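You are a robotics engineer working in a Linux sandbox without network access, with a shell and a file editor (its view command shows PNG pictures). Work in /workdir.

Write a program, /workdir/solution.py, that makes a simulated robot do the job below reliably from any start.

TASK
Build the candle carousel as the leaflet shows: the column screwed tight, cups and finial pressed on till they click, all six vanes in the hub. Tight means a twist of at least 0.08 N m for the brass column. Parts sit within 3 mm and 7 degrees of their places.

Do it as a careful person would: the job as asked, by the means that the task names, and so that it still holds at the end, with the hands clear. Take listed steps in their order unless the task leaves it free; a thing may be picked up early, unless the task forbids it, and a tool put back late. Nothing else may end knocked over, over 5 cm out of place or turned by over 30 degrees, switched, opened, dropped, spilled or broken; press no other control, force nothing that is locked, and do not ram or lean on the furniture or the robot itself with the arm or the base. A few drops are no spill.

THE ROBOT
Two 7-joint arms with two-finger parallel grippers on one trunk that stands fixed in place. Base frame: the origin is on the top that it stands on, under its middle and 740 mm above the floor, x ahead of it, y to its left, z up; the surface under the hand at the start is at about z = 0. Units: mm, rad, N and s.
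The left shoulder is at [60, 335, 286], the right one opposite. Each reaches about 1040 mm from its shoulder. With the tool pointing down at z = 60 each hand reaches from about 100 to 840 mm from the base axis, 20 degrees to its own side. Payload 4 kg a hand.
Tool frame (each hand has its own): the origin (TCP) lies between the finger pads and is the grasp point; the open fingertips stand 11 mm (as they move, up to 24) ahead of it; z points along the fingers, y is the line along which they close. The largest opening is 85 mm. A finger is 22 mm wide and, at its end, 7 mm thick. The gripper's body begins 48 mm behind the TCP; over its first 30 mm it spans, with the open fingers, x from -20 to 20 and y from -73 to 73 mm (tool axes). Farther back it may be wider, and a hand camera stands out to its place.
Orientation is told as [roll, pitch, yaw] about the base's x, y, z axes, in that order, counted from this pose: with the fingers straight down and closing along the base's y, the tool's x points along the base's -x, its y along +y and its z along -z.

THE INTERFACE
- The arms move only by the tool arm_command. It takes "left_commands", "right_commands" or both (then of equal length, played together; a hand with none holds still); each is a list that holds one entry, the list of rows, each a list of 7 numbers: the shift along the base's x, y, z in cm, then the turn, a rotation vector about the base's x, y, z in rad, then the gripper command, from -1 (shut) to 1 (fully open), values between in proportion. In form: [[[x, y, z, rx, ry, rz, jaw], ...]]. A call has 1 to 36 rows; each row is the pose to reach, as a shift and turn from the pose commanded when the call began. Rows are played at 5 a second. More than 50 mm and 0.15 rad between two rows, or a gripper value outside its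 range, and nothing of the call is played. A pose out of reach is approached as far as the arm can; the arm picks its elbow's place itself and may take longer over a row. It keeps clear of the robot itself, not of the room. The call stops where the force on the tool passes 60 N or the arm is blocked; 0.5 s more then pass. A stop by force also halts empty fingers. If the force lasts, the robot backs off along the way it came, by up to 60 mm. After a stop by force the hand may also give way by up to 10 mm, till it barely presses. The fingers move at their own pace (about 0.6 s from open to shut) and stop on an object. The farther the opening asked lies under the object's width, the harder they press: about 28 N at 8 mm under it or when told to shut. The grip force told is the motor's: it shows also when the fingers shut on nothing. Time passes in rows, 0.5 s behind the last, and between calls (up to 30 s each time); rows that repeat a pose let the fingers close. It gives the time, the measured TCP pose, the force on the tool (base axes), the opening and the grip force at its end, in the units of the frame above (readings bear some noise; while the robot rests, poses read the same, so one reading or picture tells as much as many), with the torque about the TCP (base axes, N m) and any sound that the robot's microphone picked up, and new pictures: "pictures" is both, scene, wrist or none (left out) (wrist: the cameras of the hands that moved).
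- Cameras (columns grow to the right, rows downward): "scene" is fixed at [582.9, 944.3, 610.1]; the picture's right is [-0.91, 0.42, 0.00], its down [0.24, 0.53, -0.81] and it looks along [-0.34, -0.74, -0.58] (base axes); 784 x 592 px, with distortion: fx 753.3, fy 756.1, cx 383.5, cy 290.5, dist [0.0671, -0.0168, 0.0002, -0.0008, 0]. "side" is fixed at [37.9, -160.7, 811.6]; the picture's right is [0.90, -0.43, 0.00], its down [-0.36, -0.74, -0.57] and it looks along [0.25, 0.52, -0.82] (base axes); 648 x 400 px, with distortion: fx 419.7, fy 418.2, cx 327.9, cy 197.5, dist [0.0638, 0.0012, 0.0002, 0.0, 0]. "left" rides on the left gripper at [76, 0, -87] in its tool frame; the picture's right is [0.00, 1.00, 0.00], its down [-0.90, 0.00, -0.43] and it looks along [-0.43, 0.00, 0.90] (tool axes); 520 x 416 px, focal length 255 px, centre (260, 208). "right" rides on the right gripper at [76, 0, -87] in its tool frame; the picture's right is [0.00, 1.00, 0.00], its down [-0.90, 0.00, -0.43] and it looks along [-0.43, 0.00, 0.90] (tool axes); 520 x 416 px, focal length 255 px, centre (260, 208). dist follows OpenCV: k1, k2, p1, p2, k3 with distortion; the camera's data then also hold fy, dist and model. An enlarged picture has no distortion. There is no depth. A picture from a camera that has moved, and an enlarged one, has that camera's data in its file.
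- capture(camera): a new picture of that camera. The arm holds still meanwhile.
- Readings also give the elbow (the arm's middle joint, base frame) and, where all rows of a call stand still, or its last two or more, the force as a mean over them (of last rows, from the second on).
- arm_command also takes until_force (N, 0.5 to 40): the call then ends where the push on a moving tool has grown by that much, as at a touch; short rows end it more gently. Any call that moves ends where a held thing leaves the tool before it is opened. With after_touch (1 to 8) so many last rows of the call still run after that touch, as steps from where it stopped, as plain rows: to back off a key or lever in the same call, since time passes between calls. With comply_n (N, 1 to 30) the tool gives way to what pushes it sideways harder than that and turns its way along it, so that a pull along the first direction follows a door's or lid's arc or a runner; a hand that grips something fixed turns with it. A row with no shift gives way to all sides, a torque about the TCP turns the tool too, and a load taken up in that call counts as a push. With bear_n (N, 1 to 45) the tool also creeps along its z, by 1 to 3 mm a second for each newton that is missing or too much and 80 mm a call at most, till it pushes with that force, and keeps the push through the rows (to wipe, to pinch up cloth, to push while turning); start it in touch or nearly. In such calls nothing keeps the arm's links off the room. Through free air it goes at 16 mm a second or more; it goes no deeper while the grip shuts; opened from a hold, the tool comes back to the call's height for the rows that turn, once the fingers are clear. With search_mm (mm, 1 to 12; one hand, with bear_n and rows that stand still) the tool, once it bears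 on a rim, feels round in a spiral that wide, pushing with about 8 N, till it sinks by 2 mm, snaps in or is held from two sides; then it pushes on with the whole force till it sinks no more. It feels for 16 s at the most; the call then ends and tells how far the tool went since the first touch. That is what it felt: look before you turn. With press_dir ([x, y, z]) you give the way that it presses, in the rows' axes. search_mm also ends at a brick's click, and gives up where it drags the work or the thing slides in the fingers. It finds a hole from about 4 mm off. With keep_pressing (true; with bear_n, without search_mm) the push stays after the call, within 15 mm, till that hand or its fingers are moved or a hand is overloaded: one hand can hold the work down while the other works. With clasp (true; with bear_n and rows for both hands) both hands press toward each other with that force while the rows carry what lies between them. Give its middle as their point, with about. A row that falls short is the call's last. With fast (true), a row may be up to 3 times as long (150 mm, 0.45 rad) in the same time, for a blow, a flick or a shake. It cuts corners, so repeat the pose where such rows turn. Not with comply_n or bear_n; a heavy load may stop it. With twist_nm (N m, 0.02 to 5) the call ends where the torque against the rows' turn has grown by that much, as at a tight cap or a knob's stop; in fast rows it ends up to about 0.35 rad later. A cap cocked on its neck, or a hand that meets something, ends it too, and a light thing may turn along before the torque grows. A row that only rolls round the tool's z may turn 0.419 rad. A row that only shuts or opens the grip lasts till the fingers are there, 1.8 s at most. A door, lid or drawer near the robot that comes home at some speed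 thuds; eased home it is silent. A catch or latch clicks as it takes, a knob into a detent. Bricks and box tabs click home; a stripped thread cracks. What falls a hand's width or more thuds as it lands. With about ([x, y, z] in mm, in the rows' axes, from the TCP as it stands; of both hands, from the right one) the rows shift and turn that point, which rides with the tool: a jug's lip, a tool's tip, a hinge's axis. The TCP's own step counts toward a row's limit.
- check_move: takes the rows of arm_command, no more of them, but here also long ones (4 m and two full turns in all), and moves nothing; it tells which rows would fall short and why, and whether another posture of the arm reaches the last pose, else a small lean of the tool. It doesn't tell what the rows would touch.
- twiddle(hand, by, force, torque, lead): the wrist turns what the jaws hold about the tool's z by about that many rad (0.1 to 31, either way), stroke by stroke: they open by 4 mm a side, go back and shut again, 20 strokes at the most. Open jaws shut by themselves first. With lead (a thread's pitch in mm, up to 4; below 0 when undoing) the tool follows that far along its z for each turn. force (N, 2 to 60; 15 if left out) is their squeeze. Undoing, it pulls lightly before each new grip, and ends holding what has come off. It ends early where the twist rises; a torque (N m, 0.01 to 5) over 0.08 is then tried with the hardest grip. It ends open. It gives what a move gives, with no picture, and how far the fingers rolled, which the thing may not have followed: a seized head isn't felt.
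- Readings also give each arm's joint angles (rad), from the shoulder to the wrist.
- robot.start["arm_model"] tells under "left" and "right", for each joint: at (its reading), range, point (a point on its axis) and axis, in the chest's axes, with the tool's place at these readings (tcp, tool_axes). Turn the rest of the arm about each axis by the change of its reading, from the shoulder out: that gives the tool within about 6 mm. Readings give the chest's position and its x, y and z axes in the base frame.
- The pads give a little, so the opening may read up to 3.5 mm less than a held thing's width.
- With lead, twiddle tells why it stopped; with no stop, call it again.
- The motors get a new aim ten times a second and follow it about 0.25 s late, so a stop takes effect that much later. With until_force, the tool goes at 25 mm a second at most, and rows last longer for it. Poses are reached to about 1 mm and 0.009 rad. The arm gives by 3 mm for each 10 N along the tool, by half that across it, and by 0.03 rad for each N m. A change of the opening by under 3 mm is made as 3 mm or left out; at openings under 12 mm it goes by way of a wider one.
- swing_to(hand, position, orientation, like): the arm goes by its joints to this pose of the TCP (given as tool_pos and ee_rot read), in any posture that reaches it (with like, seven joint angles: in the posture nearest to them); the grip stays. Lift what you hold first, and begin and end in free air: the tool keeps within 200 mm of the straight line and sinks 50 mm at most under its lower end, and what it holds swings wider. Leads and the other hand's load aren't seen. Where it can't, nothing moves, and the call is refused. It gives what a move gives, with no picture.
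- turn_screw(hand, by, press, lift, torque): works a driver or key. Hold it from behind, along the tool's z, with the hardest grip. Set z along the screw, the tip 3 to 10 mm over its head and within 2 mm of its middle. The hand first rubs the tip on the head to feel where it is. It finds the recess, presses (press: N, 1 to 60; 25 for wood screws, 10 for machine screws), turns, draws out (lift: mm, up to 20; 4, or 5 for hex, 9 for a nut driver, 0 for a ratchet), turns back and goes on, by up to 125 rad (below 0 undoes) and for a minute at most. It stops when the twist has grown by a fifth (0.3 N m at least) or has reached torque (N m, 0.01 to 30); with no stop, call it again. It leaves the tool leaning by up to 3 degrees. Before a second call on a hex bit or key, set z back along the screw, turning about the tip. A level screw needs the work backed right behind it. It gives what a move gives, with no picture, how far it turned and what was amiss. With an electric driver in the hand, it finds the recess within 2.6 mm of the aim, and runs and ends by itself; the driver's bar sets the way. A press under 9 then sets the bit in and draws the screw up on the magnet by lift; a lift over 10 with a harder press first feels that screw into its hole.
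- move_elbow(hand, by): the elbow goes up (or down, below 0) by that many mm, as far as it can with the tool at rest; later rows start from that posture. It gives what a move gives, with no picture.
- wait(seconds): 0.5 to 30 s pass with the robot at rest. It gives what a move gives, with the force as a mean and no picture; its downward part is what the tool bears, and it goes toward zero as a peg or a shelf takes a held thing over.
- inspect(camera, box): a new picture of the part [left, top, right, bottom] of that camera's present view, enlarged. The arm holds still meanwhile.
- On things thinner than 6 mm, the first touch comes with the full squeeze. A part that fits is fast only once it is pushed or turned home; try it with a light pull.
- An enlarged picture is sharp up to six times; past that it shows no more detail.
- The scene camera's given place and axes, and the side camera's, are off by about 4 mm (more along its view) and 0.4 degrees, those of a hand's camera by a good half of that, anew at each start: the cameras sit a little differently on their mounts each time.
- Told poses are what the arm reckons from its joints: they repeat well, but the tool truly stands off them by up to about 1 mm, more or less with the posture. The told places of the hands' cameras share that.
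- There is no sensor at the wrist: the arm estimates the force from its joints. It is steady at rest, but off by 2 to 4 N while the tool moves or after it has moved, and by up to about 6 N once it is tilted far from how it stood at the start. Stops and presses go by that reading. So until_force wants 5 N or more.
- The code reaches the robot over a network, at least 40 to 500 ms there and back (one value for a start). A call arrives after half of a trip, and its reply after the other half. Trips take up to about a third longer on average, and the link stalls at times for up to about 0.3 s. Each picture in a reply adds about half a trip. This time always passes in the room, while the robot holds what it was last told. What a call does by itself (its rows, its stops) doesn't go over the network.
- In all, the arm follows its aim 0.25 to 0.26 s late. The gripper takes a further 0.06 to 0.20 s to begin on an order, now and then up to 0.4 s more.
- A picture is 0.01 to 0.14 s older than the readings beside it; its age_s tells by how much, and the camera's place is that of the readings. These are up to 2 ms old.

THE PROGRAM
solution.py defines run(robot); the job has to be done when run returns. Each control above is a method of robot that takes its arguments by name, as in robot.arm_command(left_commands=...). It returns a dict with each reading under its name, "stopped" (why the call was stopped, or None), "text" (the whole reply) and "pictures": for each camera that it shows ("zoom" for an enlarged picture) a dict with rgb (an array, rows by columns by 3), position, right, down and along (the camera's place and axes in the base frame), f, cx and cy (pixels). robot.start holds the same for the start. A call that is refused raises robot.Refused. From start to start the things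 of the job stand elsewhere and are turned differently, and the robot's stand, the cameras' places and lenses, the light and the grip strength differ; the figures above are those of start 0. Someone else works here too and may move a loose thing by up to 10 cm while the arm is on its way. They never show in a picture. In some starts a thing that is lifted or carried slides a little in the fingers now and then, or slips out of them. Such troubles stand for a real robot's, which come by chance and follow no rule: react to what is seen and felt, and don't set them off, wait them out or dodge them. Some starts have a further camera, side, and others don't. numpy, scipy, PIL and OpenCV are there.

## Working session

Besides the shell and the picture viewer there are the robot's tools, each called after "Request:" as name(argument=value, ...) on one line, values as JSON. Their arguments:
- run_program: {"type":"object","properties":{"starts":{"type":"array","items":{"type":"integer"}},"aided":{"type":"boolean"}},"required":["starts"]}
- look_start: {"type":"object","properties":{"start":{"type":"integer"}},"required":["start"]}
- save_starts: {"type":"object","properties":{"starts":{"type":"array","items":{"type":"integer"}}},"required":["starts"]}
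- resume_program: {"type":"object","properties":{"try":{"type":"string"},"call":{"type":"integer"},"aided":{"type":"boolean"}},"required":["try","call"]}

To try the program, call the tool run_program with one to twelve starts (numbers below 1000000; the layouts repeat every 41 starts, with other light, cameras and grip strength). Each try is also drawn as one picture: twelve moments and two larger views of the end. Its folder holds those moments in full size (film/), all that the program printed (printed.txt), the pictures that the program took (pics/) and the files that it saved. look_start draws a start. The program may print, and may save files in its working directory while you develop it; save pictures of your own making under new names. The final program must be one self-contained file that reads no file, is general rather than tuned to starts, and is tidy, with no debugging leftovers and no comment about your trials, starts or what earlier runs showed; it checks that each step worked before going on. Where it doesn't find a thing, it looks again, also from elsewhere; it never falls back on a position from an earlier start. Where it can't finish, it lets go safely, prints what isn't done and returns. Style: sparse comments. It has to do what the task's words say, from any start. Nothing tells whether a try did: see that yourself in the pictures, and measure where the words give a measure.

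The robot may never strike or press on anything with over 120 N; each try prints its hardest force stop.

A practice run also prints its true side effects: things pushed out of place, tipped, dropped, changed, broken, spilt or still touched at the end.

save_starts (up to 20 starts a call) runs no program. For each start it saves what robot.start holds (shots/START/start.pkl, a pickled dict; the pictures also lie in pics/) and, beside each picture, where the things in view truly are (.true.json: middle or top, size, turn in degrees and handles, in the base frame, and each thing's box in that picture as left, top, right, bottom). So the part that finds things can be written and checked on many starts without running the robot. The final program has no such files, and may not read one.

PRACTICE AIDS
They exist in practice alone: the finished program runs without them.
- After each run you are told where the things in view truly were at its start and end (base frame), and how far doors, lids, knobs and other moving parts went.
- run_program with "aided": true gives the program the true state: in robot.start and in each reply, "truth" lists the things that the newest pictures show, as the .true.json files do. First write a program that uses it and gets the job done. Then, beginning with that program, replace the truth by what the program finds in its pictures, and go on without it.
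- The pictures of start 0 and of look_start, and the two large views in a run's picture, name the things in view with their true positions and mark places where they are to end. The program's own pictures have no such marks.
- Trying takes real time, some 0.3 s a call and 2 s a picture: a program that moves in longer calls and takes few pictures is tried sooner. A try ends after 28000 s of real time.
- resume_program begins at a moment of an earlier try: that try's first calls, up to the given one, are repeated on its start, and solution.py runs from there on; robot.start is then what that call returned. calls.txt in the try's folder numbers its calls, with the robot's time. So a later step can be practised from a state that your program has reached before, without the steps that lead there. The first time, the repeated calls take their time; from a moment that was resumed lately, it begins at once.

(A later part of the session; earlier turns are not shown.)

```bash
cd /workdir && cat src/b_sight.py
```

```text
# ---------------------------------------------------------------- pictures

# hue, its spread, and the saturation from which a pixel counts in full
COLOURS = {'green': (148, 40, .12), 'red': (3, 20, .45), 'gold': (47, 16, .5), 'wood': (36, 14, .26)}


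def camera_pose(data):
    axes = np.array([data['right'], data['down'], data['along']], float).T
    return frame(data['position'], Rotation.from_matrix(axes).as_matrix())


class Picture:
    def __init__(self, data, pose=None):
        self.rgb = np.asarray(data['rgb'], np.float32)
        pose = camera_pose(data) if pose is None else pose
        self.eye, self.axes = pose[:3, 3], pose[:3, :3]
        self.focal = np.array([data['f'], data.get('fy', data['f'])], float)
        self.centre = np.array([data['cx'], data['cy']], float) - .5
        self.extent = np.array(self.rgb.shape[1::-1])
        if np.any(data.get('dist', 0)):
            K = frame(axes=np.diag([*self.focal, 1]))[:3, :3]
            K[:2, 2] = self.centre
            self.rgb = cv2.undistort(self.rgb, K, np.asarray(data['dist'], float))
        self.cover = []

    def project(self, points):
        local = (np.asarray(points, float) - self.eye) @ self.axes
        return self.centre + self.focal * local[..., :2] / np.maximum(local[..., 2:], 1)

    def rays(self, pixels):
        flat = (np.asarray(pixels, float) - self.centre) / self.focal
        return np.concatenate([flat, np.ones_like(flat[..., :1])], -1) @ self.axes.T

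    def at_height(self, pixels, z):
        rays = self.rays(pixels)
        return self.eye + rays * (z - self.eye[2]) / np.minimum(rays[..., 2:], -1e-3)

    def scale(self, point):
        """Pixels to the millimetre at that point."""
        return self.focal[0] / max((point - self.eye) @ self.axes[:, 2], 1)

    def shows(self, points, others=(), margin=3):
        pixels = self.project(points)
        seen = ((pixels > margin) & (pixels < self.extent - 1 - margin)).all(1)
        for thing in [*self.cover, *others]:
            back = inv(thing.pose)
            seen[seen] = ~thing.shape.hides(apply(back, points[seen]), apply(back, self.eye))
        return seen

    @cached_property
    def edgels(self):
        """Edge points to a fraction of a pixel, in a tree over place and direction."""
        smooth = cv2.GaussianBlur(self.rgb, (0, 0), 1.3)
        gx, gy = (cv2.Sobel(smooth, cv2.CV_32F, *order, scale=1 / 8) for order in ((1, 0), (0, 1)))
        xx, xy, yy = (gx * gx).sum(2), (gx * gy).sum(2), (gy * gy).sum(2)
        angle = np.arctan2(2 * xy, xx - yy) / 2
        strength = np.sqrt((xx + yy + np.hypot(2 * xy, xx - yy)) / 2)
        strength /= np.sqrt(cv2.GaussianBlur(self.rgb.mean(2), (0, 0), 12) + 15)
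        level = strength * 200 / max(np.percentile(strength, 35), 1e-2)
        dx, dy = (np.clip(level * part(angle), -3e4, 3e4).astype(np.int16) for part in (np.cos, np.sin))
        rows, cols = np.nonzero(cv2.Canny(dx, dy, 440, 760, L2gradient=True))
        a = angle[rows, cols]
        normals, places = np.c_[np.cos(a), np.sin(a)], np.c_[cols, rows].astype(float)
        back, here, ahead = (map_coordinates(strength, (places + k * normals).T[::-1], order=1) for k in (-1, 0, 1))
        places += normals * np.clip((back - ahead) / np.minimum(2 * (back - 2 * here + ahead), -1e-9), -1, 1)[:, None]
        return places, np.c_[np.cos(2 * a), np.sin(2 * a)]

    @lru_cache(8)
    def tree(self, reach):
        places, senses = self.edgels
        return cKDTree(np.c_[places / reach, senses * 1.4])

    def match(self, pixels, normals, reach):
        """How well edges of the right direction lie within reach (0 to 1), and which."""
        senses = np.stack([normals[..., 0] ** 2 - normals[..., 1] ** 2, 2 * normals.prod(-1)], -1)
        senses = np.broadcast_to(senses, pixels.shape)
        miss, index = self.tree(reach).query(np.concatenate([pixels / reach, senses * 1.4], -1),
                                             distance_upper_bound=1)
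        return 1 - np.minimum(miss, 1) ** 2, index

    @cached_property
    def tones(self):
        """Hue in degrees and saturation, against the grey of the table."""
        logs = np.log(cv2.GaussianBlur(self.rgb, (0, 0), .7) + 8)
        red, blue = logs[..., 0] - logs[..., 1], logs[..., 2] - logs[..., 1]
        chroma = red - blue / 2 - .866j * blue
        grey = np.append(chroma[abs(chroma) < .14], 0)
        chroma -= np.median(grey.real) + 1j * np.median(grey.imag)
        return np.angle(chroma, deg=True), abs(chroma)

    @lru_cache(8)
    def colour(self, name):
        hue, saturation = self.tones
        middle, width, faint = COLOURS[name]
        near = np.clip((width - abs(wrap(hue - middle, 360))) / (.35 * width), 0, 1)
        return (near * np.clip(2 * saturation / faint - 1, 0, 1)).astype(np.float32)

    def silhouette(self, things, corner=(0, 0), size=None):
        mask = np.zeros(self.extent[::-1] if size is None else (size, size), np.uint8)
        for thing in things:
            for _, rim in self.outlines(thing):
                cv2.fillConvexPoly(mask, np.round((rim - corner) * 8).astype(np.int32), 1, shift=3)
        return mask

    def outlines(self, thing):
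        for piece in thing.shape.pieces:
            pixels = self.project(apply(thing.pose, piece)).astype(np.float32)
            order = cv2.convexHull(pixels, returnPoints=False)[:, 0]
            yield piece[order], pixels[order]

    def edges(self, thing, others=(), step=4):
        """Points on the thing's visible edges, in its own frame, and their normals in the picture."""
        segments = np.concatenate([thing.shape.lines] + [loop(rim) for rim, _ in self.outlines(thing)])
        spans = np.diff(self.project(apply(thing.pose, segments)), axis=1)[:, 0]
        lengths = norm(spans, axis=1) + 1e-9
        points, k = along(segments, lengths, max(min(step, lengths.sum() / 150), lengths.sum() / 900))
        seen = self.shows(apply(thing.pose, points), [thing, *others])
        return points[seen], unit(spans[k][seen])[:, ::-1] * [1, -1]


def nudge(pose, change):
    return pose @ shift(*change[:3]) @ turn(*change[3:])


def agreement(picture, thing, others=()):
    """The share of the thing's edges that the picture bears out."""
    points, normals = picture.edges(thing, others)
    reach = max(1.5, round(.6 * picture.scale(thing.middle), 1))
    return picture.match(picture.project(apply(thing.pose, points)), normals, reach)[0].sum() / (len(points) + 10)


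def sweep(picture, thing, others, spread):
    """The best place on a grid in the thing's own axes."""
    points, normals = picture.edges(thing, others, 8)
    step = max(max(spread) / 8, .5)
    grid = box(*[np.arange(-int(s / step), int(s / step) + 1) * step for s in spread])
    keep = slice(None, None, len(points) // 150 + 1)
    pixels = picture.project(apply(thing.pose, points[keep] + grid[:, None]))
    reach = max(2, round(1.2 * step * picture.scale(thing.middle)))
    score = picture.match(pixels, normals[keep], reach)[0].sum(1) * (1 - .1 * norm(grid, axis=1) / (max(spread) + 1))
    return thing.pose @ shift(*grid[score.argmax()])


def refine(views, sigma, reaches=(1.6, 1.1, .8, .6, .6)):
    """The change of pose that lays the edges best; views holds (picture, thing, others)."""
    change, sigma = np.zeros(6), np.maximum(sigma, 1e-5)
    steps = np.diag([.1] * 3 + [.002] * 3)
    for reach in reaches:
        rows, sides = [np.diag(1 / sigma)], [-change / sigma]
        for picture, thing, others in views:
            pose = nudge(thing.pose, change)
            points, normals = picture.edges(Thing(thing.shape, pose), others)
            scale = picture.scale(thing.middle)
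            pixels = picture.project(apply(pose, points))
            fit, index = picture.match(pixels, normals, max(2, round(reach * scale, 1)))
            points, normals, pixels, index, fit = (v[fit > 0] for v in (points, normals, pixels, index, fit))
            slopes = [((picture.project(apply(nudge(thing.pose, change + s), points)) - pixels) * normals).sum(1)
                      / s.sum() for s in steps]
            weight = fit / (.6 * scale)
            rows.append(np.array(slopes).T * weight[:, None])
            sides.append(((picture.edgels[0][index] - pixels) * normals).sum(1) * weight)
        change += np.linalg.lstsq(np.vstack(rows), np.concatenate(sides), rcond=None)[0]
    return change


def measure(picture, thing, others=(), spread=(5, 5, 0), sigma=(5, 5, .5, 0, 0, .2), spin=False):
    """The thing fitted to the picture from its present pose, and how well it agrees."""
    shape, sigma = thing.shape, np.array(sigma, float)
    sigma[5] *= bool(shape.period)
    found = Thing(shape, sweep(picture, thing, others, spread))
    if spin and shape.period:
        found.pose = nudge(found.pose, refine([(picture, found, others)], sigma * [1, 1, 1, 1, 1, 0], (1.6, 1)))
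        turns = [Thing(shape, found.pose @ turn(z=a))
                 for a in np.arange(-shape.period / 2, shape.period / 2, 1 / shape.size)]
        found = max(turns, key=lambda t: agreement(picture, t, others))
    found.pose = nudge(found.pose, refine([(picture, found, others)], sigma))
    return found.pose, agreement(picture, found, others)


def fill(picture, thing, others=()):
    """The share of the thing's visible area that has its colour."""
    area = picture.silhouette([thing]) > picture.silhouette([*picture.cover, *others])
    return picture.colour(thing.shape.colour)[area].sum() / (area.sum() + 1)


def sightings(picture, shape, rest, period, hidden):
    """Places where the picture has the silhouette of that shape in that resting pose, with scores."""
    colour = picture.colour(shape.colour) * (1 - hidden)
    height = apply(rest, shape.middle)[2]
    centred = shift(*-apply(rest, shape.middle)[:2]) @ rest
    cell = int(np.clip(shape.size * picture.focal[0] / picture.eye[2] / 2, 8, 40))
    coarse = cv2.blur(colour, (cell, cell))[cell // 2::cell, cell // 2::cell]
    found = []
    for seed in np.argwhere(coarse > .15)[:, ::-1] * cell + cell // 2:
        ground = picture.at_height(seed, height)
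        if not (WORKSPACE[0] < ground[:2]).all() or not (ground[:2] < WORKSPACE[1]).all():
            continue
        half = int(shape.size * picture.scale(ground) * 1.4) + 5
        size, span = 2 * half + 1, 2 * (half + cell // 2 + 1) + 1
        patch = cv2.getRectSubPix(colour + .25 * hidden, (span, span), tuple(map(float, seed)))
        best = (0,)
        for yaw in np.arange(0, period, 10 * DEG) if period else [0]:
            pose = shift(*ground[:2]) @ turn(z=yaw) @ centred
            inside = picture.silhouette([Thing(shape, pose)], seed - half, size).astype(np.float32)
            border = cv2.dilate(inside, np.ones((7, 7))) - inside
            scores = cv2.matchTemplate(patch, inside / (inside.sum() + 1) - border / (border.sum() + 1), cv2.TM_CCORR)
            _, score, _, place = cv2.minMaxLoc(scores)
            if score > best[0]:
                moved = picture.at_height(seed + place - (span - size) / 2, height) - ground
                best = (score, Thing(shape, shift(*moved) @ pose))
        if best[0] > .4:
            found.append(best)
    distinct = []
    for score, thing in sorted(found, key=lambda f: -f[0]):
        if all(norm(thing.middle - other.middle) > min(12, shape.size) for _, other in distinct):
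            distinct.append((score, thing))
    return distinct


def find_leaflet(first, second):
    """The leaning leaflet as a wedge, from print that two pictures share; None if there is too little."""
    sift, features = cv2.SIFT_create(contrastThreshold=.02), []
    for picture in (first, second):
        grey = cv2.normalize(picture.rgb.mean(2), None, 0, 255, cv2.NORM_MINMAX).astype(np.uint8)
        features.append(sift.detectAndCompute(grey, 1 - picture.silhouette(picture.cover)))
    (keys_a, codes_a), (keys_b, codes_b) = features
    if min(len(keys_a), len(keys_b)) < 10:
        return None
    pairs = cv2.BFMatcher(crossCheck=True).match(codes_a, codes_b)
    a = unit(first.rays([keys_a[p.queryIdx].pt for p in pairs]))
    b = unit(second.rays([keys_b[p.trainIdx].pt for p in pairs]))
    across, step = np.cross(a, b), second.eye - first.eye
    depth = (np.cross(step, b) * across).sum(1) / ((across ** 2).sum(1) + 1e-9)
    points = first.eye + a * depth[:, None]
    points = points[(abs(unit(across) @ step) < 3) & (points[:, 2] > 10) & (points[:, 2] < 300)]
    best, random = points[:0], np.random.default_rng(0)
    for p, q, r in random.choice(points, (600, 3)) if len(points) else ():
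        normal = unit(np.cross(q - p, r - p))
        on = points[abs((points - p) @ normal) < 4]
        if .15 < abs(normal[2]) < .7 and len(on) > len(best):
            best = on
    if len(best) < 12:
        return None
    middle = best.mean(0)
    normal = np.linalg.svd(best - middle)[2][2]
    normal *= np.sign(normal[2])
    slope = normal[2] / norm(normal[:2])
    pose = shift(*middle[:2]) @ turn(z=bearing(normal)) @ shift(middle[2] * slope)
    sides = apply(inv(pose), best)[:, 1]
    ends = sides.max() - 440, sides.min() + 440
    wedge = [(x, y, z) for x, z in ((2, 0), (2 - 300 * slope, 300), (-300 * slope - 60, 0)) for y in ends]
    return Thing(Shape('leaflet', None, [np.array(wedge)]), pose)
```

```bash
cd /workdir && cat src/c_arm.py src/d_bench.py
```

```text
# ---------------------------------------------------------------- arms

UPPER_ARM, FOREARM, WRIST = 420.8, 314.3, 309.5


class Mishap(Exception):
    """Something went wrong that a fresh look and another go may mend."""


def tool_pose(point, yaw, lean=0):
    return shift(*point) @ turn(z=yaw) @ FINGERS_DOWN @ turn(y=lean)


def lean_and_yaw(pose):
    lean = between(-UP, pose[:3, 2])
    return lean, bearing(-(turn(*-lean) @ pose)[:3, 0])


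class Arm:
    def __init__(self, robot, side):
        self.robot, self.side, start = robot, side, robot.start
        joints = start['arm_model'][side]['point']
        self.shoulder = np.add(start['chest position'], [*joints[0][:2], joints[1][2]])
        self.asked, self.load, self.sounds = 85, None, ''
        self.note(start)
        self.lens = start['pictures'][side]
        self.mount = inv(self.pose) @ camera_pose(self.lens)
        self.calibrated = False

    def note(self, reply):
        axes = Rotation.from_euler('xyz', reply[f'{self.side}_ee_rot']).as_matrix()
        self.pose = frame(reply[f'{self.side}_tool_pos'], axes) @ FINGERS_DOWN
        self.opening = reply[f'{self.side}_opening']
        self.force = np.array(reply[f'{self.side}_ft_force'])
        self.sounds += str(reply.get('heard', ''))
        if self.load and self.opening < self.held_at - 2.5:
            name, self.load = self.load.shape.name, None
            raise Mishap(f'the {name} slipped out of the fingers')
        return reply

    def hold(self, thing):
        self.load, self.held_at = Thing(thing.shape, inv(self.pose) @ thing.pose), self.opening

    def held(self, pose=None):
        pose = self.pose if pose is None else pose
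        return [Thing(self.load.shape, pose @ self.load.pose)] if self.load else []

    def wrist(self, pose):
        return apply(pose, (0, 0, -WRIST)) - self.shoulder

    def roll(self, pose):
        """How far the last joint stands from the middle of its range."""
        return wrap(lean_and_yaw(pose)[1] - bearing(self.wrist(pose)) - np.pi)

    def reaches(self, pose, most_roll=160 * DEG):
        wrist = self.wrist(pose)
        span = norm(wrist)
        if not 249 < span < 724 or abs(self.roll(pose)) > most_roll:
            return False
        dip = np.arccos((FOREARM ** 2 + span ** 2 - UPPER_ARM ** 2) / (2 * FOREARM * span))
        forearm = apply(turn(*dip * unit(np.cross(UP, wrist))), wrist / span)
        return forearm @ pose[:3, 2] > np.cos(114 * DEG)

    def way(self, a, b, step=40, angle=.13):
        """Poses from a to b; the hand turns the way round that its last joint allows."""
        (lean_a, yaw_a), (lean_b, yaw_b) = lean_and_yaw(a), lean_and_yaw(b)
        yaw = wrap(yaw_b - yaw_a)
        if abs(yaw) > .2:
            yaw = self.roll(b) - self.roll(a) + wrap(bearing(self.wrist(b)) - bearing(self.wrist(a)))
        move, lean = b[:3, 3] - a[:3, 3], lean_b - lean_a
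        count = int(max(norm(move) / step, (abs(yaw) + norm(lean)) / angle)) + 1
        return [shift(*a[:3, 3] + t * move) @ turn(*lean_a + t * lean) @ turn(z=yaw_a + t * yaw) @ FINGERS_DOWN
                for t in np.arange(1, count + 1) / count]

    def rows(self, poses):
        turns = Rotation.from_matrix([p[:3, :3] @ self.pose[:3, :3].T for p in poses]).as_rotvec()
        for k in range(1, len(turns)):
            if norm(turns[k] - turns[k - 1]) > np.pi:
                turns[k] -= 2 * np.pi * unit(turns[k])
        shifts = [(p[:3, 3] - self.pose[:3, 3]) / 10 for p in poses]
        return np.c_[shifts, turns, np.full(len(poses), self.asked / 42.5 - 1)].tolist()

    def allows(self, *goals):
        poses = [p for a, b in zip((self.pose, *goals), goals) for p in self.way(a, b, 90, .5)]
        reply = self.robot.check_move(**{f'{self.side}_commands': [self.rows(poses)]})
        return 'every row is in reach' in reply['text']

    def play(self, poses, **options):
        """Runs through the poses; tells why the arm was stopped, if it was."""
        while poses:
            rows = list(takewhile(lambda row: norm(row[3:6]) < 3, self.rows(poses[:36])))
            reply = self.note(self.robot.arm_command(**{f'{self.side}_commands': [rows]}, **options))
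            if reply['stopped']:
                return reply['stopped']
            poses = poses[len(rows):]

    def move(self, *goals, step=40):
        poses = [p for a, b in zip((self.pose, *goals), goals) for p in [*self.way(a, b, step), b]]
        stopped = self.play(poses)
        if stopped:
            raise Mishap(f'the {self.side} arm was stopped: {stopped}')

    def error(self, goal):
        """How far the fingertips are from where they should be."""
        return norm(apply(self.pose, (0, 0, 30)) - apply(goal, (0, 0, 30)))

    def settle(self, goal):
        for _ in range(4):
            self.move(goal, step=20)
            if self.error(goal) < .45:
                break

    def feel(self, goal, force, step=4):
        """Goes to the goal unless it touches something first."""
        return bool(self.play([*self.way(self.pose, goal, step), goal], until_force=force))

    def grip(self, opening):
        self.asked = opening
        if opening:
            self.load = None
        self.play([self.pose])

    def look(self, points=None, margin=8):
        """A picture of the hand's camera, enlarged round the points."""
        camera = self.pose @ self.mount
        if points is None:
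            data = self.robot.capture(camera=self.side)['pictures'][self.side]
        else:
            whole = Picture(self.lens, camera)
            pixels = np.clip(whole.project(points), 0, whole.extent)
            half = np.ptp(pixels, axis=0) / 2 + margin * whole.scale(np.mean(points, 0))
            half = whole.extent * np.clip((half / whole.extent).max(), .11, .5)
            middle = np.clip((pixels.min(0) + pixels.max(0)) / 2, half, whole.extent - half)
            corners = [int(round(v)) for v in (*middle - half, *middle + half)]
            data = self.robot.inspect(camera=self.side, box=corners)['pictures']['zoom']
        picture = Picture(data, camera)
        picture.cover = [Thing(fingers(round(self.opening)), self.pose), *self.held()]
        return picture

    def calibrate(self):
        """Finds where the camera truly sits, from the pads in its picture."""
        self.grip(85)
        pads = Thing(pad_sides(85.2), self.pose)
        picture = self.look(pads.corners())
        picture.cover = []
        seen, agrees = measure(picture, pads, spread=(8, 7, 9), sigma=(3, 3, 3, 0, 0, 0))
        if agrees > .6:
            self.mount, self.calibrated = inv(seen) @ self.pose @ self.mount, True


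# ---------------------------------------------------------------- what is on the table

COUNTS = {BASE: 1, COLUMN: 1, CUP: 3, CANDLE: 3, HUB: 1, FINIAL: 1, VANE: 6}
STANDING = {CANDLE: shift(z=5), VANE: shift(z=8) @ turn(y=2 * DEG)}

LEFT_VIEWS = [tool_pose((x, y, z), yaw * DEG, lean * DEG) for x, y, z, yaw, lean in (
    (290, 450, 360, -45, -12), (375, 535, 360, -45, -12), (330, 470, 330, -135, 0), (480, 480, 330, -60, 0),
    (400, 400, 350, -225, 0), (330, 280, 340, -135, 0))]
RIGHT_VIEWS = [tool_pose((x, y, z), yaw * DEG, 0) for x, y, z, yaw in (
    (120, 110, 240, -45), (170, 110, 280, -135), (250, 160, 330, -225))]
PARKING = {'left': tool_pose((350, 600, 340), -45 * DEG), 'right': tool_pose((190, -110, 360), -90 * DEG)}


class Bench:
    """Keeps track of the things on the table and moves the hands among them."""

    def __init__(self, robot):
        self.left, self.right = self.arms = Arm(robot, 'left'), Arm(robot, 'right')
        self.loose, self.leaflet, self.racks = [], None, np.zeros((0, 3))
        self.last_base, self.wants_vanes = None, False

    def things(self, but=()):
        known = [member for thing in self.loose for member in thing.family()]
        return [t for t in known + [self.leaflet] if t and t not in but]

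    def all(self, shape):
        return [t for t in self.things() if t.shape is shape]

    def missing(self, shape):
        held = [t for arm in self.arms for t in arm.held() if t.shape is shape]
        return COUNTS[shape] - len(self.all(shape)) - len(held)

    def screens(self, thing):
        """What may hide parts of the thing."""
        near = [t for t in self.things(but=[thing]) if norm(t.middle - thing.middle) < 200]
        racked = thing.shape in STANDING and tilt(thing.pose) < .2 and 2 < thing.pose[2, 3] < 12
        return near + [Thing(RACK, shift(*thing.pose[:2, 3]))] * bool(racked)

    # ------------------------------------------------------------ moving

    def room(self, but=(), extra=()):
        """A function that tells how far some bodies stay from everything else."""
        things = self.things(but) + list(extra)
        points = np.vstack([self.racks] + [t.skin() for t in things if t is not self.leaflet])

        def clearance(*bodies):
            gaps = [body.gap(points) for body in bodies]
            if self.leaflet:
                gaps += [self.leaflet.gap(body.corners()) - 4 for body in bodies]
            return min(gaps)
        return clearance

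    def travel(self, arm, goal, opening=None, extra=()):
        """Takes the hand to the goal by the lowest way that is clear."""
        other = self.right if arm is self.left else self.left
        if not extra and other.error(PARKING[other.side]) > 30 and goal is not PARKING[arm.side]:
            self.park(other)
        arm.asked = arm.asked if opening is None else opening
        clearance, body = self.room(extra=extra), hand(round(max(arm.opening, arm.asked)))

        def clear(poses, least):
            return all(arm.reaches(p, np.pi) and clearance(Thing(body, p), *arm.held(p)) > least for p in poses)

        def rises(pose):
            heights = takewhile(lambda h: arm.reaches(shift(z=h) @ pose, np.pi), (25, 50, 80, 120, 170, 230))
            return [h for h in (0, *heights) if clear([shift(z=h) @ pose], 9)]

        refusals = 0
        for up, down in sorted(product(rises(arm.pose), rises(goal)), key=sum):
            corners = [shift(z=up) @ arm.pose] * bool(up) + [shift(z=down) @ goal] * bool(down) + [goal]
            if refusals < 12 and clear(arm.way(shift(z=up) @ arm.pose, shift(z=down) @ goal, 15, .2), 9):
                if arm.allows(*corners):
                    arm.move(*corners)
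                    break
                refusals += 1
        else:
            self.swing(arm, goal)
        if arm.error(goal) > 1.5:
            arm.move(goal)
        if arm.error(goal) > 8:
            raise Mishap(f'the {arm.side} hand fell short')

    def swing(self, arm, goal):
        """Changes the arm's posture high over the table."""
        top = shift(z=max(0, 380 - goal[2, 3])) @ goal
        top[:2, 3] += unit(arm.wrist(top)[:2]) * min(0, 560 - norm(arm.wrist(top)[:2]))
        arm.move(shift(z=max(0, 380 - arm.pose[2, 3])) @ arm.pose)
        if arm.pose[2, 3] < 300:
            raise Mishap(f'no clear way for the {arm.side} hand')
        angles = Rotation.from_matrix((top @ FINGERS_DOWN)[:3, :3]).as_euler('xyz')
        arm.note(arm.robot.swing_to(hand=arm.side, position=top[:3, 3].tolist(), orientation=angles.tolist()))
        over = shift(z=max(0, 260 - goal[2, 3])) @ goal
        if not arm.allows(over, goal):
            raise Mishap(f'no clear way for the {arm.side} hand')
        arm.move(over, goal)

    def park(self, arm):
        self.travel(arm, PARKING[arm.side])

    # ------------------------------------------------------------ looking

    def first_look(self):
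        for arm in self.arms:
            arm.move(shift(z=max(0, 360 - arm.pose[2, 3])) @ arm.pose)
        for arm in reversed(self.arms):
            arm.move(PARKING[arm.side])
        pictures = []
        for view in LEFT_VIEWS:
            pictures.append(self.view(self.left, view))
            for earlier in reversed(pictures[:-1]):
                self.leaflet = self.leaflet or find_leaflet(earlier, pictures[-1])
            if len(pictures) > 1 and self.leaflet:
                break
        self.take_in(self.left, pictures[-1])
        self.search(*[shape for shape in COUNTS if shape is not VANE], whole=True)

    def view(self, arm, pose):
        self.travel(arm, pose, None if arm.load else 85)
        if not arm.calibrated:
            arm.calibrate()
        return arm.look()

    def search(self, *shapes, whole=False, arm=None):
        """Looks round till one loose part of each shape is known, or all of them."""
        views = [(self.left, v) for v in LEFT_VIEWS], [(self.right, v) for v in RIGHT_VIEWS]
        views = views[1] + views[0] if VANE in shapes else views[0] + views[1]
        for looker, pose in views:
            if not any(self.missing(s) for s in shapes):
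                return
            if arm in (None, looker):
                self.take_in(looker, self.view(looker, pose))
                if not whole and all(any(t.shape is s for t in self.loose) for s in shapes):
                    return

    def take_in(self, arm, picture):
        """Forgets what is no longer in its place, and adds the missing parts that the picture shows."""
        for thing in list(self.loose):
            others = self.screens(thing)
            if picture.shows(thing.skin(), others).mean() > .6 and fill(picture, thing, others) < .3:
                self.forget(thing)
        hidden = picture.silhouette(picture.cover + self.things()).astype(np.float32)
        found = [seen for shape in COUNTS if self.missing(shape) and (shape is not VANE or self.wants_vanes)
                 for seen in sightings(picture, shape, STANDING.get(shape, np.eye(4)), (shape is VANE) * 2 * np.pi, hidden)]
        closeups = []
        for _, thing in sorted(found, key=lambda f: -f[0])[:40]:
            skin = thing.skin()
            if not self.missing(thing.shape) or any(t.gap(skin) < -1 for t in self.things()):
                continue
            if picture.shows(skin).mean() < .6:
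                continue
            closeup = next((c for c in closeups if (abs(c.project(skin) / c.extent - .5) < .48).all()
                            and c.scale(thing.middle) * thing.shape.size > 35), None)
            if closeup is None:
                closeups.append(closeup := arm.look(skin, 25))
            if self.confirm(closeup, thing, spread=(6, 6, 0), spin=thing.shape is not VANE):
                self.add(closeup, thing)
        self.note_racks(picture)

    def confirm(self, picture, thing, least=.5, **how):
        """Measures the thing in the picture; False if it is not there."""
        others = self.screens(thing)
        pose, agrees = measure(picture, thing, others, **how)
        if agrees < least or fill(picture, Thing(thing.shape, pose), others) < .4:
            return False
        thing.move_to(pose)
        return True

    def forget(self, thing):
        self.loose.remove(thing)
        if thing.shape is BASE:
            self.last_base = thing

    def add(self, picture, thing):
        if thing.shape is BASE and self.last_base:
            base = self.last_base

            def fit(pose):
                base.move_to(pose)
                return sum(fill(picture, part) for part in base.family())
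            base.move_to(max((thing.pose @ turn(z=k * BASE.period) for k in range(3)), key=fit))
            thing = base
        self.loose.append(thing)

    def note_racks(self, picture):
        """Wood beside a standing candle or vane is its rack."""
        known = cv2.dilate(picture.silhouette(picture.cover + self.things()), np.ones((7, 7)))
        wood = cv2.erode(picture.colour('wood'), np.ones((3, 3))) * (1 - known) > .6
        points = picture.at_height(np.argwhere(wood)[:, ::-1], 20)
        feet = [t.pose[:3, 3] for t in self.loose if t.shape in STANDING and t.pose[2, 3] > 2]
        if feet and len(points):
            points = points[cKDTree(feet).query(points)[0] < 40]
            points = np.vstack([self.racks, points, points - 10 * UP])
            self.racks = points[np.unique((points / 6).round(), axis=0, return_index=True)[1]]
```

```bash
cd /workdir && cat dev.py mont.py lib0.py
```

```text
import glob,pickle,json,time
for _f in sorted(glob.glob('/workdir/src/[a-d]_*.py')): exec(compile(open(_f).read(),_f,'exec'))
from mont import mont
np.set_printoptions(precision=2,suppress=True,linewidth=160)
def draw(pic,things,others=(),k=2,edgels=False):
    im=cv2.resize((255*(pic.rgb/255.)**.65).astype(np.uint8),None,fx=k,fy=k,interpolation=cv2.INTER_CUBIC)
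    def dot(u,c,r): cv2.circle(im,tuple(np.round(((u+.5)*k-.5)*16).astype(int).tolist()),r,c,-1,cv2.LINE_AA,4)
    if edgels:
        for u in pic.edgels[0]: dot(u,(255,255,0),6)
    for t in things:
        P,n=pic.edges(t,[o for o in [*things,*others] if o is not t]);uv=pic.project(apply(t.pose,P))
        m=pic.match(uv,n,max(1.5,round(.6*pic.scale(t.middle),1)))[0]
        for u,g in zip(uv,m): dot(u,(0,255,255) if g>.5 else (255,0,255),16)
    return im
import copy
def moved(pic,T,c):
    """camera changed by c (tool axes: shift mm, turn deg)"""
    pic.edgels;q=copy.copy(pic);R=T[:3,:3]
    q.eye=pic.eye+R@c[:3];q.axes=Rotation.from_rotvec(R@np.radians(c[3:])).as_matrix()@pic.axes
    return q
def segs(pic,t):
    S=np.concatenate([t.shape.lines]+[loop(r) for r,_ in pic.outlines(t)]);return pic.project(apply(t.pose,S))
def bundle(model,par,prior,reaches=(3,2,1.4,1,.7,.5,.4,.4),quiet=False):
    free=list(prior);x0=np.array([par[k] for k in free],float);x=x0.copy();sg=np.array([prior[k] for k in free])
    mk=lambda x:model({**par,**dict(zip(free,x))})
    for reach in reaches:
        obs=[]
        for pic,t,o in mk(x):
            P,n=pic.edges(t,o);uv=pic.project(apply(t.pose,P));sc=pic.scale(t.middle)
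            f,i=pic.match(uv,n,max(1.5,round(reach*sc,1)));ok=f>0
            obs.append((uv[ok],n[ok],pic.edgels[0][i[ok]],f[ok]/sc/.4))
        def res(x):
            r=[]
            for (pic,t,o),(uv,n,q,w) in zip(mk(x),obs):
                S=segs(pic,t);d=S[:,1]-S[:,0];L=norm(d,axis=1)+1e-9;d/=L[:,None]
                e=uv[:,None]-S[:,0];u=np.clip((e*d).sum(2),0,L);k=(norm(e-u[...,None]*d,axis=2)+3*abs(n@d.T)).argmin(1)
                m=d[k][:,::-1]*[1,-1];m*=np.sign((m*n).sum(1))[:,None]
                r.append(((q-S[k,0])*m).sum(1)*w)
            return np.concatenate(r+[(x-x0)/sg])
        r=res(x);J=np.array([(res(x+np.eye(len(x))[i]*.01)-r)/.01 for i in range(len(x))]).T
        J[(abs(J)>60).any(1)&(np.arange(len(r))<len(r)-len(x))]=0
        x=x-np.linalg.lstsq(J,r,rcond=None)[0]
    out={**par,**dict(zip(free,x))}
    if not quiet: print('rms %.3f'%(.4*np.median(abs(r))),' '.join(f'{k}={out[k]:.2f}' for k in free))
    return out
CAM=['tx','ty','tz','rx','ry','rz']
def calib(d,p,R,op=85.2):
    pic=Picture(d);T=frame(p,R);th=Thing(pad_sides(op),T)
    P,q=measure(pic,th,spread=(7,6,7),sigma=(3,3,3,0,0,0));return -(inv(T)@P)[:3,3],q
def campose(d): return frame(d['position'],Picture(d).axes)
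def mount(s,h):
    st=pickle.load(open(f'/workdir/shots/{s}/start.pkl','rb'))
    T=frame(st[h+'_tool_pos'],Rotation.from_euler('xyz',st[h+'_ee_rot']).as_matrix())@FINGERS_DOWN
    return inv(T)@campose(st['pictures'][h])
def tool(d,s,h): return campose(d)@inv(mount(s,h))
def cal2(d,s,h,op=85.2):
    T=tool(d,s,h);return calib(d,T[:3,3],T[:3,:3],op)
def calmount(d,s,h,op=85.2):
    M=mount(s,h);pic=Picture(d,M);P,q=measure(pic,Thing(pad_sides(op),np.eye(4)),spread=(7,6,7),sigma=(3,3,3,0,0,0))
    return inv(P)@M
def handpic(v,M,op=None):
    T=frame(v[1],v[2]);pic=Picture(v[0],T@M);pic.tool=T;pic.cover=[Thing(fingers(round(v[3] if op is None else op)),T)];return pic
def true_things(L):
    out=[]
    for t in L:
        n=t['name'];x,y,z=t['centre'];Y=turn(z=t['yaw']*DEG)
        if 'base' in n: out.append(Thing(BASE,shift(x,y,z-15)@Y@turn(z=-29.5*DEG)))
        elif 'vane' in n: out.append(Thing(VANE,shift(x,y,z)@Y@turn(y=t.get('tilt',2)*DEG)@shift(-36.5,0,-17.4)))
        else:
            for k,sh,h in(('column',COLUMN,70.5),('cup',CUP,12),('candle',CANDLE,31),('hub',HUB,17.5),('finial',FINIAL,16)):
                if k in n: out.append(Thing(sh,shift(x,y,z-h if z-h>1 else 0)@Y))
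    return out
def start_truth(s):
    d={}
    for f in glob.glob(f'/workdir/shots/{s}/pics/*.true.json'):
        j=json.load(open(f))
        for t in (j if isinstance(j,list) else j['things']): d[t['name'],tuple(t['centre'])]=t
    return true_things(d.values())
import sys,cv2,numpy as np
def mont(files,out,cols=3,w=None,labels=None):
    ims=[]
    for i,f in enumerate(files):
        im=cv2.imread(f) if isinstance(f,str) else np.ascontiguousarray(f[...,::-1])
        if im is None: continue
        if w: im=cv2.resize(im,(w,int(im.shape[0]*w/im.shape[1])),interpolation=cv2.INTER_AREA if w<im.shape[1] else cv2.INTER_CUBIC)
        l=labels[i] if labels else (f[-28:] if isinstance(f,str) else '')
        cv2.putText(im,l,(4,14),0,0.45,(0,255,255),1)
        ims.append(im)
    H=max(i.shape[0] for i in ims);W=max(i.shape[1] for i in ims)
    rows=(len(ims)+cols-1)//cols
    o=np.zeros((rows*H,cols*W,3),np.uint8)
    for k,i in enumerate(ims): o[k//cols*H:k//cols*H+i.shape[0],k%cols*W:k%cols*W+i.shape[1]]=i
    cv2.imwrite(out,o)
if __name__=='__main__':
    mont(sys.argv[4:],sys.argv[1],int(sys.argv[2]),int(sys.argv[3]) or None)
import numpy as np, cv2, time, pickle
from scipy.spatial.transform import Rotation as Rot
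R0=np.diag([-1.,1,-1])
def ori(rpy): return Rot.from_euler('xyz',rpy).as_matrix()@R0
def down(yaw): return ori([0,0,yaw])
def rotvec(R): return Rot.from_matrix(R).as_rotvec()
class Arm:
    def __init__(s,robot,name):
        s.r=robot;s.n=name;s.jaw=1.;s.take(robot.start)
    def take(s,r):
        if s.n+'_tool_pos' in r:
            s.p=np.array(r[s.n+'_tool_pos']);s.R=ori(r[s.n+'_ee_rot']);s.q=r[s.n+'_joint angles'];s.F=np.array(r[s.n+'_ft_force']);s.op=r[s.n+'_opening']
        s.last=r
        return r
    def cmd(s,rows,**k):
        return s.take(s.r.arm_command(**{s.n+'_commands':[[list(map(float,x)) for x in rows]]},**k))
    def rows(s,p,R=None,step=40,ang=.14):
        d=np.array(p)-s.p; w=rotvec(R@s.R.T) if R is not None else np.zeros(3)
        n=int(max(1,np.ceil(np.linalg.norm(d)/step),np.ceil(np.linalg.norm(w)/ang)))
        return [[*(d*k/n/10),*(w*k/n),s.jaw] for k in range(1,n+1)]
    def go(s,p,R=None,step=40,**k):
        return s.cmd(s.rows(p,R,step),**k)
    def check(s,*pts):
        rows=[[*((np.array(p)-s.p)/10),*rotvec(R@s.R.T),s.jaw] for p,R in pts]
        return s.r.check_move(**{s.n+'_commands':[[list(map(float,x)) for x in rows]]})
def proj(c,P):
    d=np.asarray(P,float)-c['position']
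    z=d@c['along']
    return np.stack([c['cx']+c['f']*(d@c['right'])/z,c['cy']+c.get('fy',c['f'])*(d@c['down'])/z],-1)
def zoom(robot,cam,c,P,half):
    uv=proj(c,P); a=half*1.25 if cam in('left','right') else half*1.32
    return robot.inspect(camera=cam,box=[int(uv[0]-a),int(uv[1]-half),int(uv[0]+a),int(uv[1]+half)])
def brief(A,tag=''):
    r=A.last;n=A.n
    extra={k:v for k,v in r.items() if k not in('text','pictures','truth','stopped') and not k.startswith(('left_','right_','chest','clock')) and 'joints allow' not in k}
    print(tag,'t',r['clock'],'p',A.p,'rot',r[n+'_ee_rot'],'F',A.F,'T',r[n+'_wrist_torque'],'op',A.op,r[n+'_grip_force'],r['stopped'],extra)
def settle(A,p,R,n=3):
    for i in range(n):
        rows=A.rows(p,R);A.cmd(rows+[rows[-1]])
        if np.abs(A.p-p).max()<.35: break
def grip(A,op):
    A.jaw=op/42.5-1;return A.cmd([[0,0,0,0,0,0,A.jaw]]*2)
def tr(r,name): return [(t['centre'],t['yaw'],t['tilt']) for t in r['truth'] if name in t['name']]
def hz(A,z=30,half=70):
    return A.r.inspect(camera=A.n,box=[260-int(half*1.25),238-half,260+int(half*1.25),238+half])
def lean(yaw,a): return down(yaw)@Rot.from_rotvec([0,a,0]).as_matrix()
```

View /workdir/start0/pics/000_scene.png

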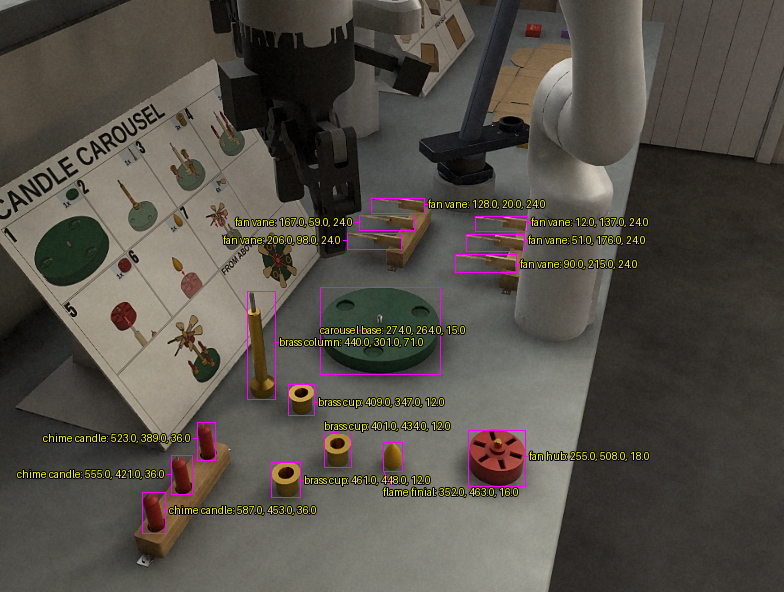

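```bash
cd /workdir && ls runs runs/014* | head -80; cat solution.py | tail -50; ls shots/0 shots/0/pics
```

```text
runs:
002_start1
004_start0
005_start0
006_start0
007_start0
008_start0
009_start0
010_start0
010_start1
010_start2
010_start3
010_start4
010_start5
010_start6
010_start7
011_start0
012_start0
013_start0
014_start1
014_start22
014_start5
014_start6

runs/014_start1:
calls.txt
film
film.png
pics
printed.txt
solution.py
views.pkl

runs/014_start22:
calls.txt
film
film.png
pics
printed.txt
solution.py
views.pkl

runs/014_start5:
calls.txt
film
film.png
pics
printed.txt
solution.py
views.pkl

runs/014_start6:
calls.txt
film
film.png
pics
printed.txt
solution.py
views.pkl
    def check(s,*pts):
        rows=[[*((np.array(p)-s.p)/10),*rotvec(R@s.R.T),s.jaw] for p,R in pts]
        return s.r.check_move(**{s.n+'_commands':[[list(map(float,x)) for x in rows]]})
def proj(c,P):
    d=np.asarray(P,float)-c['position']
    z=d@c['along']
    return np.stack([c['cx']+c['f']*(d@c['right'])/z,c['cy']+c.get('fy',c['f'])*(d@c['down'])/z],-1)
def zoom(robot,cam,c,P,half):
    uv=proj(c,P); a=half*1.25 if cam in('left','right') else half*1.32
    return robot.inspect(camera=cam,box=[int(uv[0]-a),int(uv[1]-half),int(uv[0]+a),int(uv[1]+half)])
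def brief(A,tag=''):
    r=A.last;n=A.n
    extra={k:v for k,v in r.items() if k not in('text','pictures','truth','stopped') and not k.startswith(('left_','right_','chest','clock')) and 'joints allow' not in k}
    print(tag,'t',r['clock'],'p',A.p,'rot',r[n+'_ee_rot'],'F',A.F,'T',r[n+'_wrist_torque'],'op',A.op,r[n+'_grip_force'],r['stopped'],extra)
def settle(A,p,R,n=3):
    for i in range(n):
        rows=A.rows(p,R);A.cmd(rows+[rows[-1]])
        if np.abs(A.p-p).max()<.35: break
def grip(A,op):
    A.jaw=op/42.5-1;return A.cmd([[0,0,0,0,0,0,A.jaw]]*2)
def tr(r,name): return [(t['centre'],t['yaw'],t['tilt']) for t in r['truth'] if name in t['name']]
def hz(A,z=30,half=70):
    return A.r.inspect(camera=A.n,box=[260-int(half*1.25),238-half,260+int(half*1.25),238+half])
def lean(yaw,a): return down(yaw)@Rot.from_rotvec([0,a,0]).as_matrix()
def run(robot):
    L=Arm(robot,'left');Rr=Arm(robot,'right');out={}
    truth=robot.start['truth']
    def T(name): return [t for t in truth if name in t['name']]
    def snap(n,A,box):
        r=A.cmd([[0,0,0,0,0,0,A.jaw]]*2);r=robot.inspect(camera=A.n,box=box);out[n]=(r['pictures']['zoom'],A.p,A.R,A.op)
    Y={'left':0.,'right':0.}
    def to(A,p,y1,a=0):
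        y0=Y[A.n];n=int(abs(y1-y0)/2.5)+1
        for k in range(1,n+1): A.go(p,lean(y0+(y1-y0)*k/n,a))
        Y[A.n]=y1
    Rr.go((*Rr.p[:2],360));to(Rr,(150,20,300),0)
    B=np.array(T('base')[0]['centre'])*[1,1,0]
    for A,az in((L,np.arctan2(B[1]-330,B[0]-60)),(Rr,np.arctan2(B[1]+330,B[0]-60))):
        to(A,B+[0,0,260],az-1.0);A.jaw=1;snap(A.n+'_open',A,[90,150,430,330]);grip(A,40);snap(A.n+'_mid',A,[150,170,370,346]);grip(A,0);snap(A.n+'_shut',A,[190,190,330,302]);grip(A,85)
        for i,(w,z) in enumerate(((-1.,85),(-2.4,85),(-3.9,85),(-5.3,85),(-5.3,170),(-2.4,170))):
            if i==0: to(A,B+[0,0,260],az+w)
            to(A,B+[0,0,z],az+w);snap(f'{A.n}_b{i}',A,[100,90,420,346] if z<100 else [160,90,360,250])
        if A is L:
            out['full']=(robot.capture(camera='left')['pictures']['left'],A.p,A.R,A.op)
            A.go(B+[0,0,300]);to(A,(400,560,350),-1.5)
    Rr.go(B+[0,0,260])
    V=np.array([206,98,0.])
    for i,(d,w,z) in enumerate((((-10,10),-3.927,110),((0,0),-2.4,110),((0,0),-.785,120),((0,0),.8,110))):
        to(Rr,V+[*d,200 if i==0 else z],w);to(Rr,V+[*d,z],w);snap(f'v{i}',Rr,[150,90,370,266])
    pickle.dump((out,truth),open('views.pkl','wb'))
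shots/0:
pics
start.pkl

shots/0/pics:
000_left.json
000_left.png
000_left.true.json
000_right.json
000_right.png
000_right.true.json
000_scene.json
000_scene.png
000_scene.true.json
000_side.json
000_side.png
000_side.true.json
```

```bash
cd /workdir && df -h . | tail -1 && ls runs/014_start1/pics | head -8 && head -12 runs/014_start1/calls.txt | cut -c1-200 && cat runs/013_start0/printed.txt | cut -c1-260 | tail -30; grep -n "twiddle" -B12 -A6 runs/009_start0/solution.py | tail -60
```

```text
/dev/vda        252G  2.1G   80G   3% /
000_left.json
000_left.png
000_right.json
000_right.png
000_scene.json
000_scene.png
000_side.json
000_side.png
1 2.0 s arm_command
2 4.6 s arm_command
3 7.7 s arm_command
4 8.8 s arm_command
5 9.0 s inspect
6 10.8 s arm_command
7 11.9 s arm_command
8 12.1 s inspect
9 13.8 s arm_command
10 14.8 s arm_command
11 15.1 s inspect
12 16.9 s arm_command
shut [330.2 251.4 228.4] [-1.4 -0.5 -0.4] 0.0 None None
down6 [330.7 251.3 223.2] [-1.5 -0.5  0.2] 0.0 stopped in row 9 (le None
[([330.0, 251.0, 183.0], -116.0, 2)]
down20 [330.4 251.4 222.9] [-1.5 -1.7  2.9] 0.0 None None
[([330.0, 251.0, 183.0], -116.0, 2)] [([330.0, 253.0, 157.0], -131.0, 2)]
down20 [331.5 251.1 222.5] [-2.  -0.4  7.3] 0.0 None None
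[([330.0, 251.0, 183.0], -116.0, 3)] [([330.0, 253.0, 156.0], -131.0, 3)]
down20 [331.8 250.9 222.4] [-1.2 -1.4  9.2] 0.0 None None
[([331.0, 251.0, 183.0], -116.0, 3)] [([330.0, 253.0, 156.0], -131.0, 3)]
down20 [332.  250.  221.3] [ 0.1  0.3 13.1] 0.0 None snap
[([331.0, 251.0, 182.0], -116.0, 4)] [([330.0, 252.0, 156.0], -131.0, 4)]
down20 [332.5 250.4 221.3] [-1.  -0.2 17.3] 0.0 None None
[([331.0, 251.0, 182.0], -116.0, 5)] [([330.0, 252.0, 156.0], -131.0, 4)]
up [329.4 250.8 242.5] [-1.1 -0.4 -1.6] 0.0 None None
[([330.0, 252.0, 182.0], -117.0, 1)] [([330.0, 252.0, 157.0], -131.0, 1)] [([587.0, 453.0, 36.0], -135.0, 0), ([315.0, 306.0, 55.0], -123.0, 0), ([523.0, 389.0, 36.0], -135.0, 0)]
51-    a=np.radians(-122);u=np.array([np.cos(a),np.sin(a),0])
52-    tip=np.array([274,264,20])+62*u
53-    R=lean(a+np.pi-2*np.pi*0,-np.radians(32));print(R)
54-    R=lean(np.radians(58),-np.radians(32))
55-    Rr.go(tip+[0,0,200]+u*150,down(np.radians(30)));brief(Rr)
56-    p=tip+[0,0,12]-24*R[:,2]
57-    print(Rr.check((p-60*R[:,2],R),(p,R))['text'])
58-    Rr.go(p-60*R[:,2],R);Rr.go(p,R);brief(Rr,'near')
59-    Rr.cmd([[0,0,-.1*k,0,0,0,-1] for k in range(1,15)],until_force=6);brief(Rr,'touch')
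60-    Rr.cmd([[0,0,0,0,0,0,-1]]*8,bear_n=15,keep_pressing=True,press_dir=[0,0,-1],pictures='scene');brief(Rr,'bear')
61-    print(time.time()-t0)
62-    for tq in (.12,.12,.2,.3,.45,.7):
63:        r=L.take(robot.twiddle(hand='left',by=31,lead=1.0,torque=tq));brief(L,f'twiddle {tq}');print(r['text'][:100],r['text'][-200:],r['right_ft_force'])
64-        z=zoom(robot,'scene',sc,(274,264,30),50);print(tr(z,'col'),tr(z,'base'),time.time()-t0)
```

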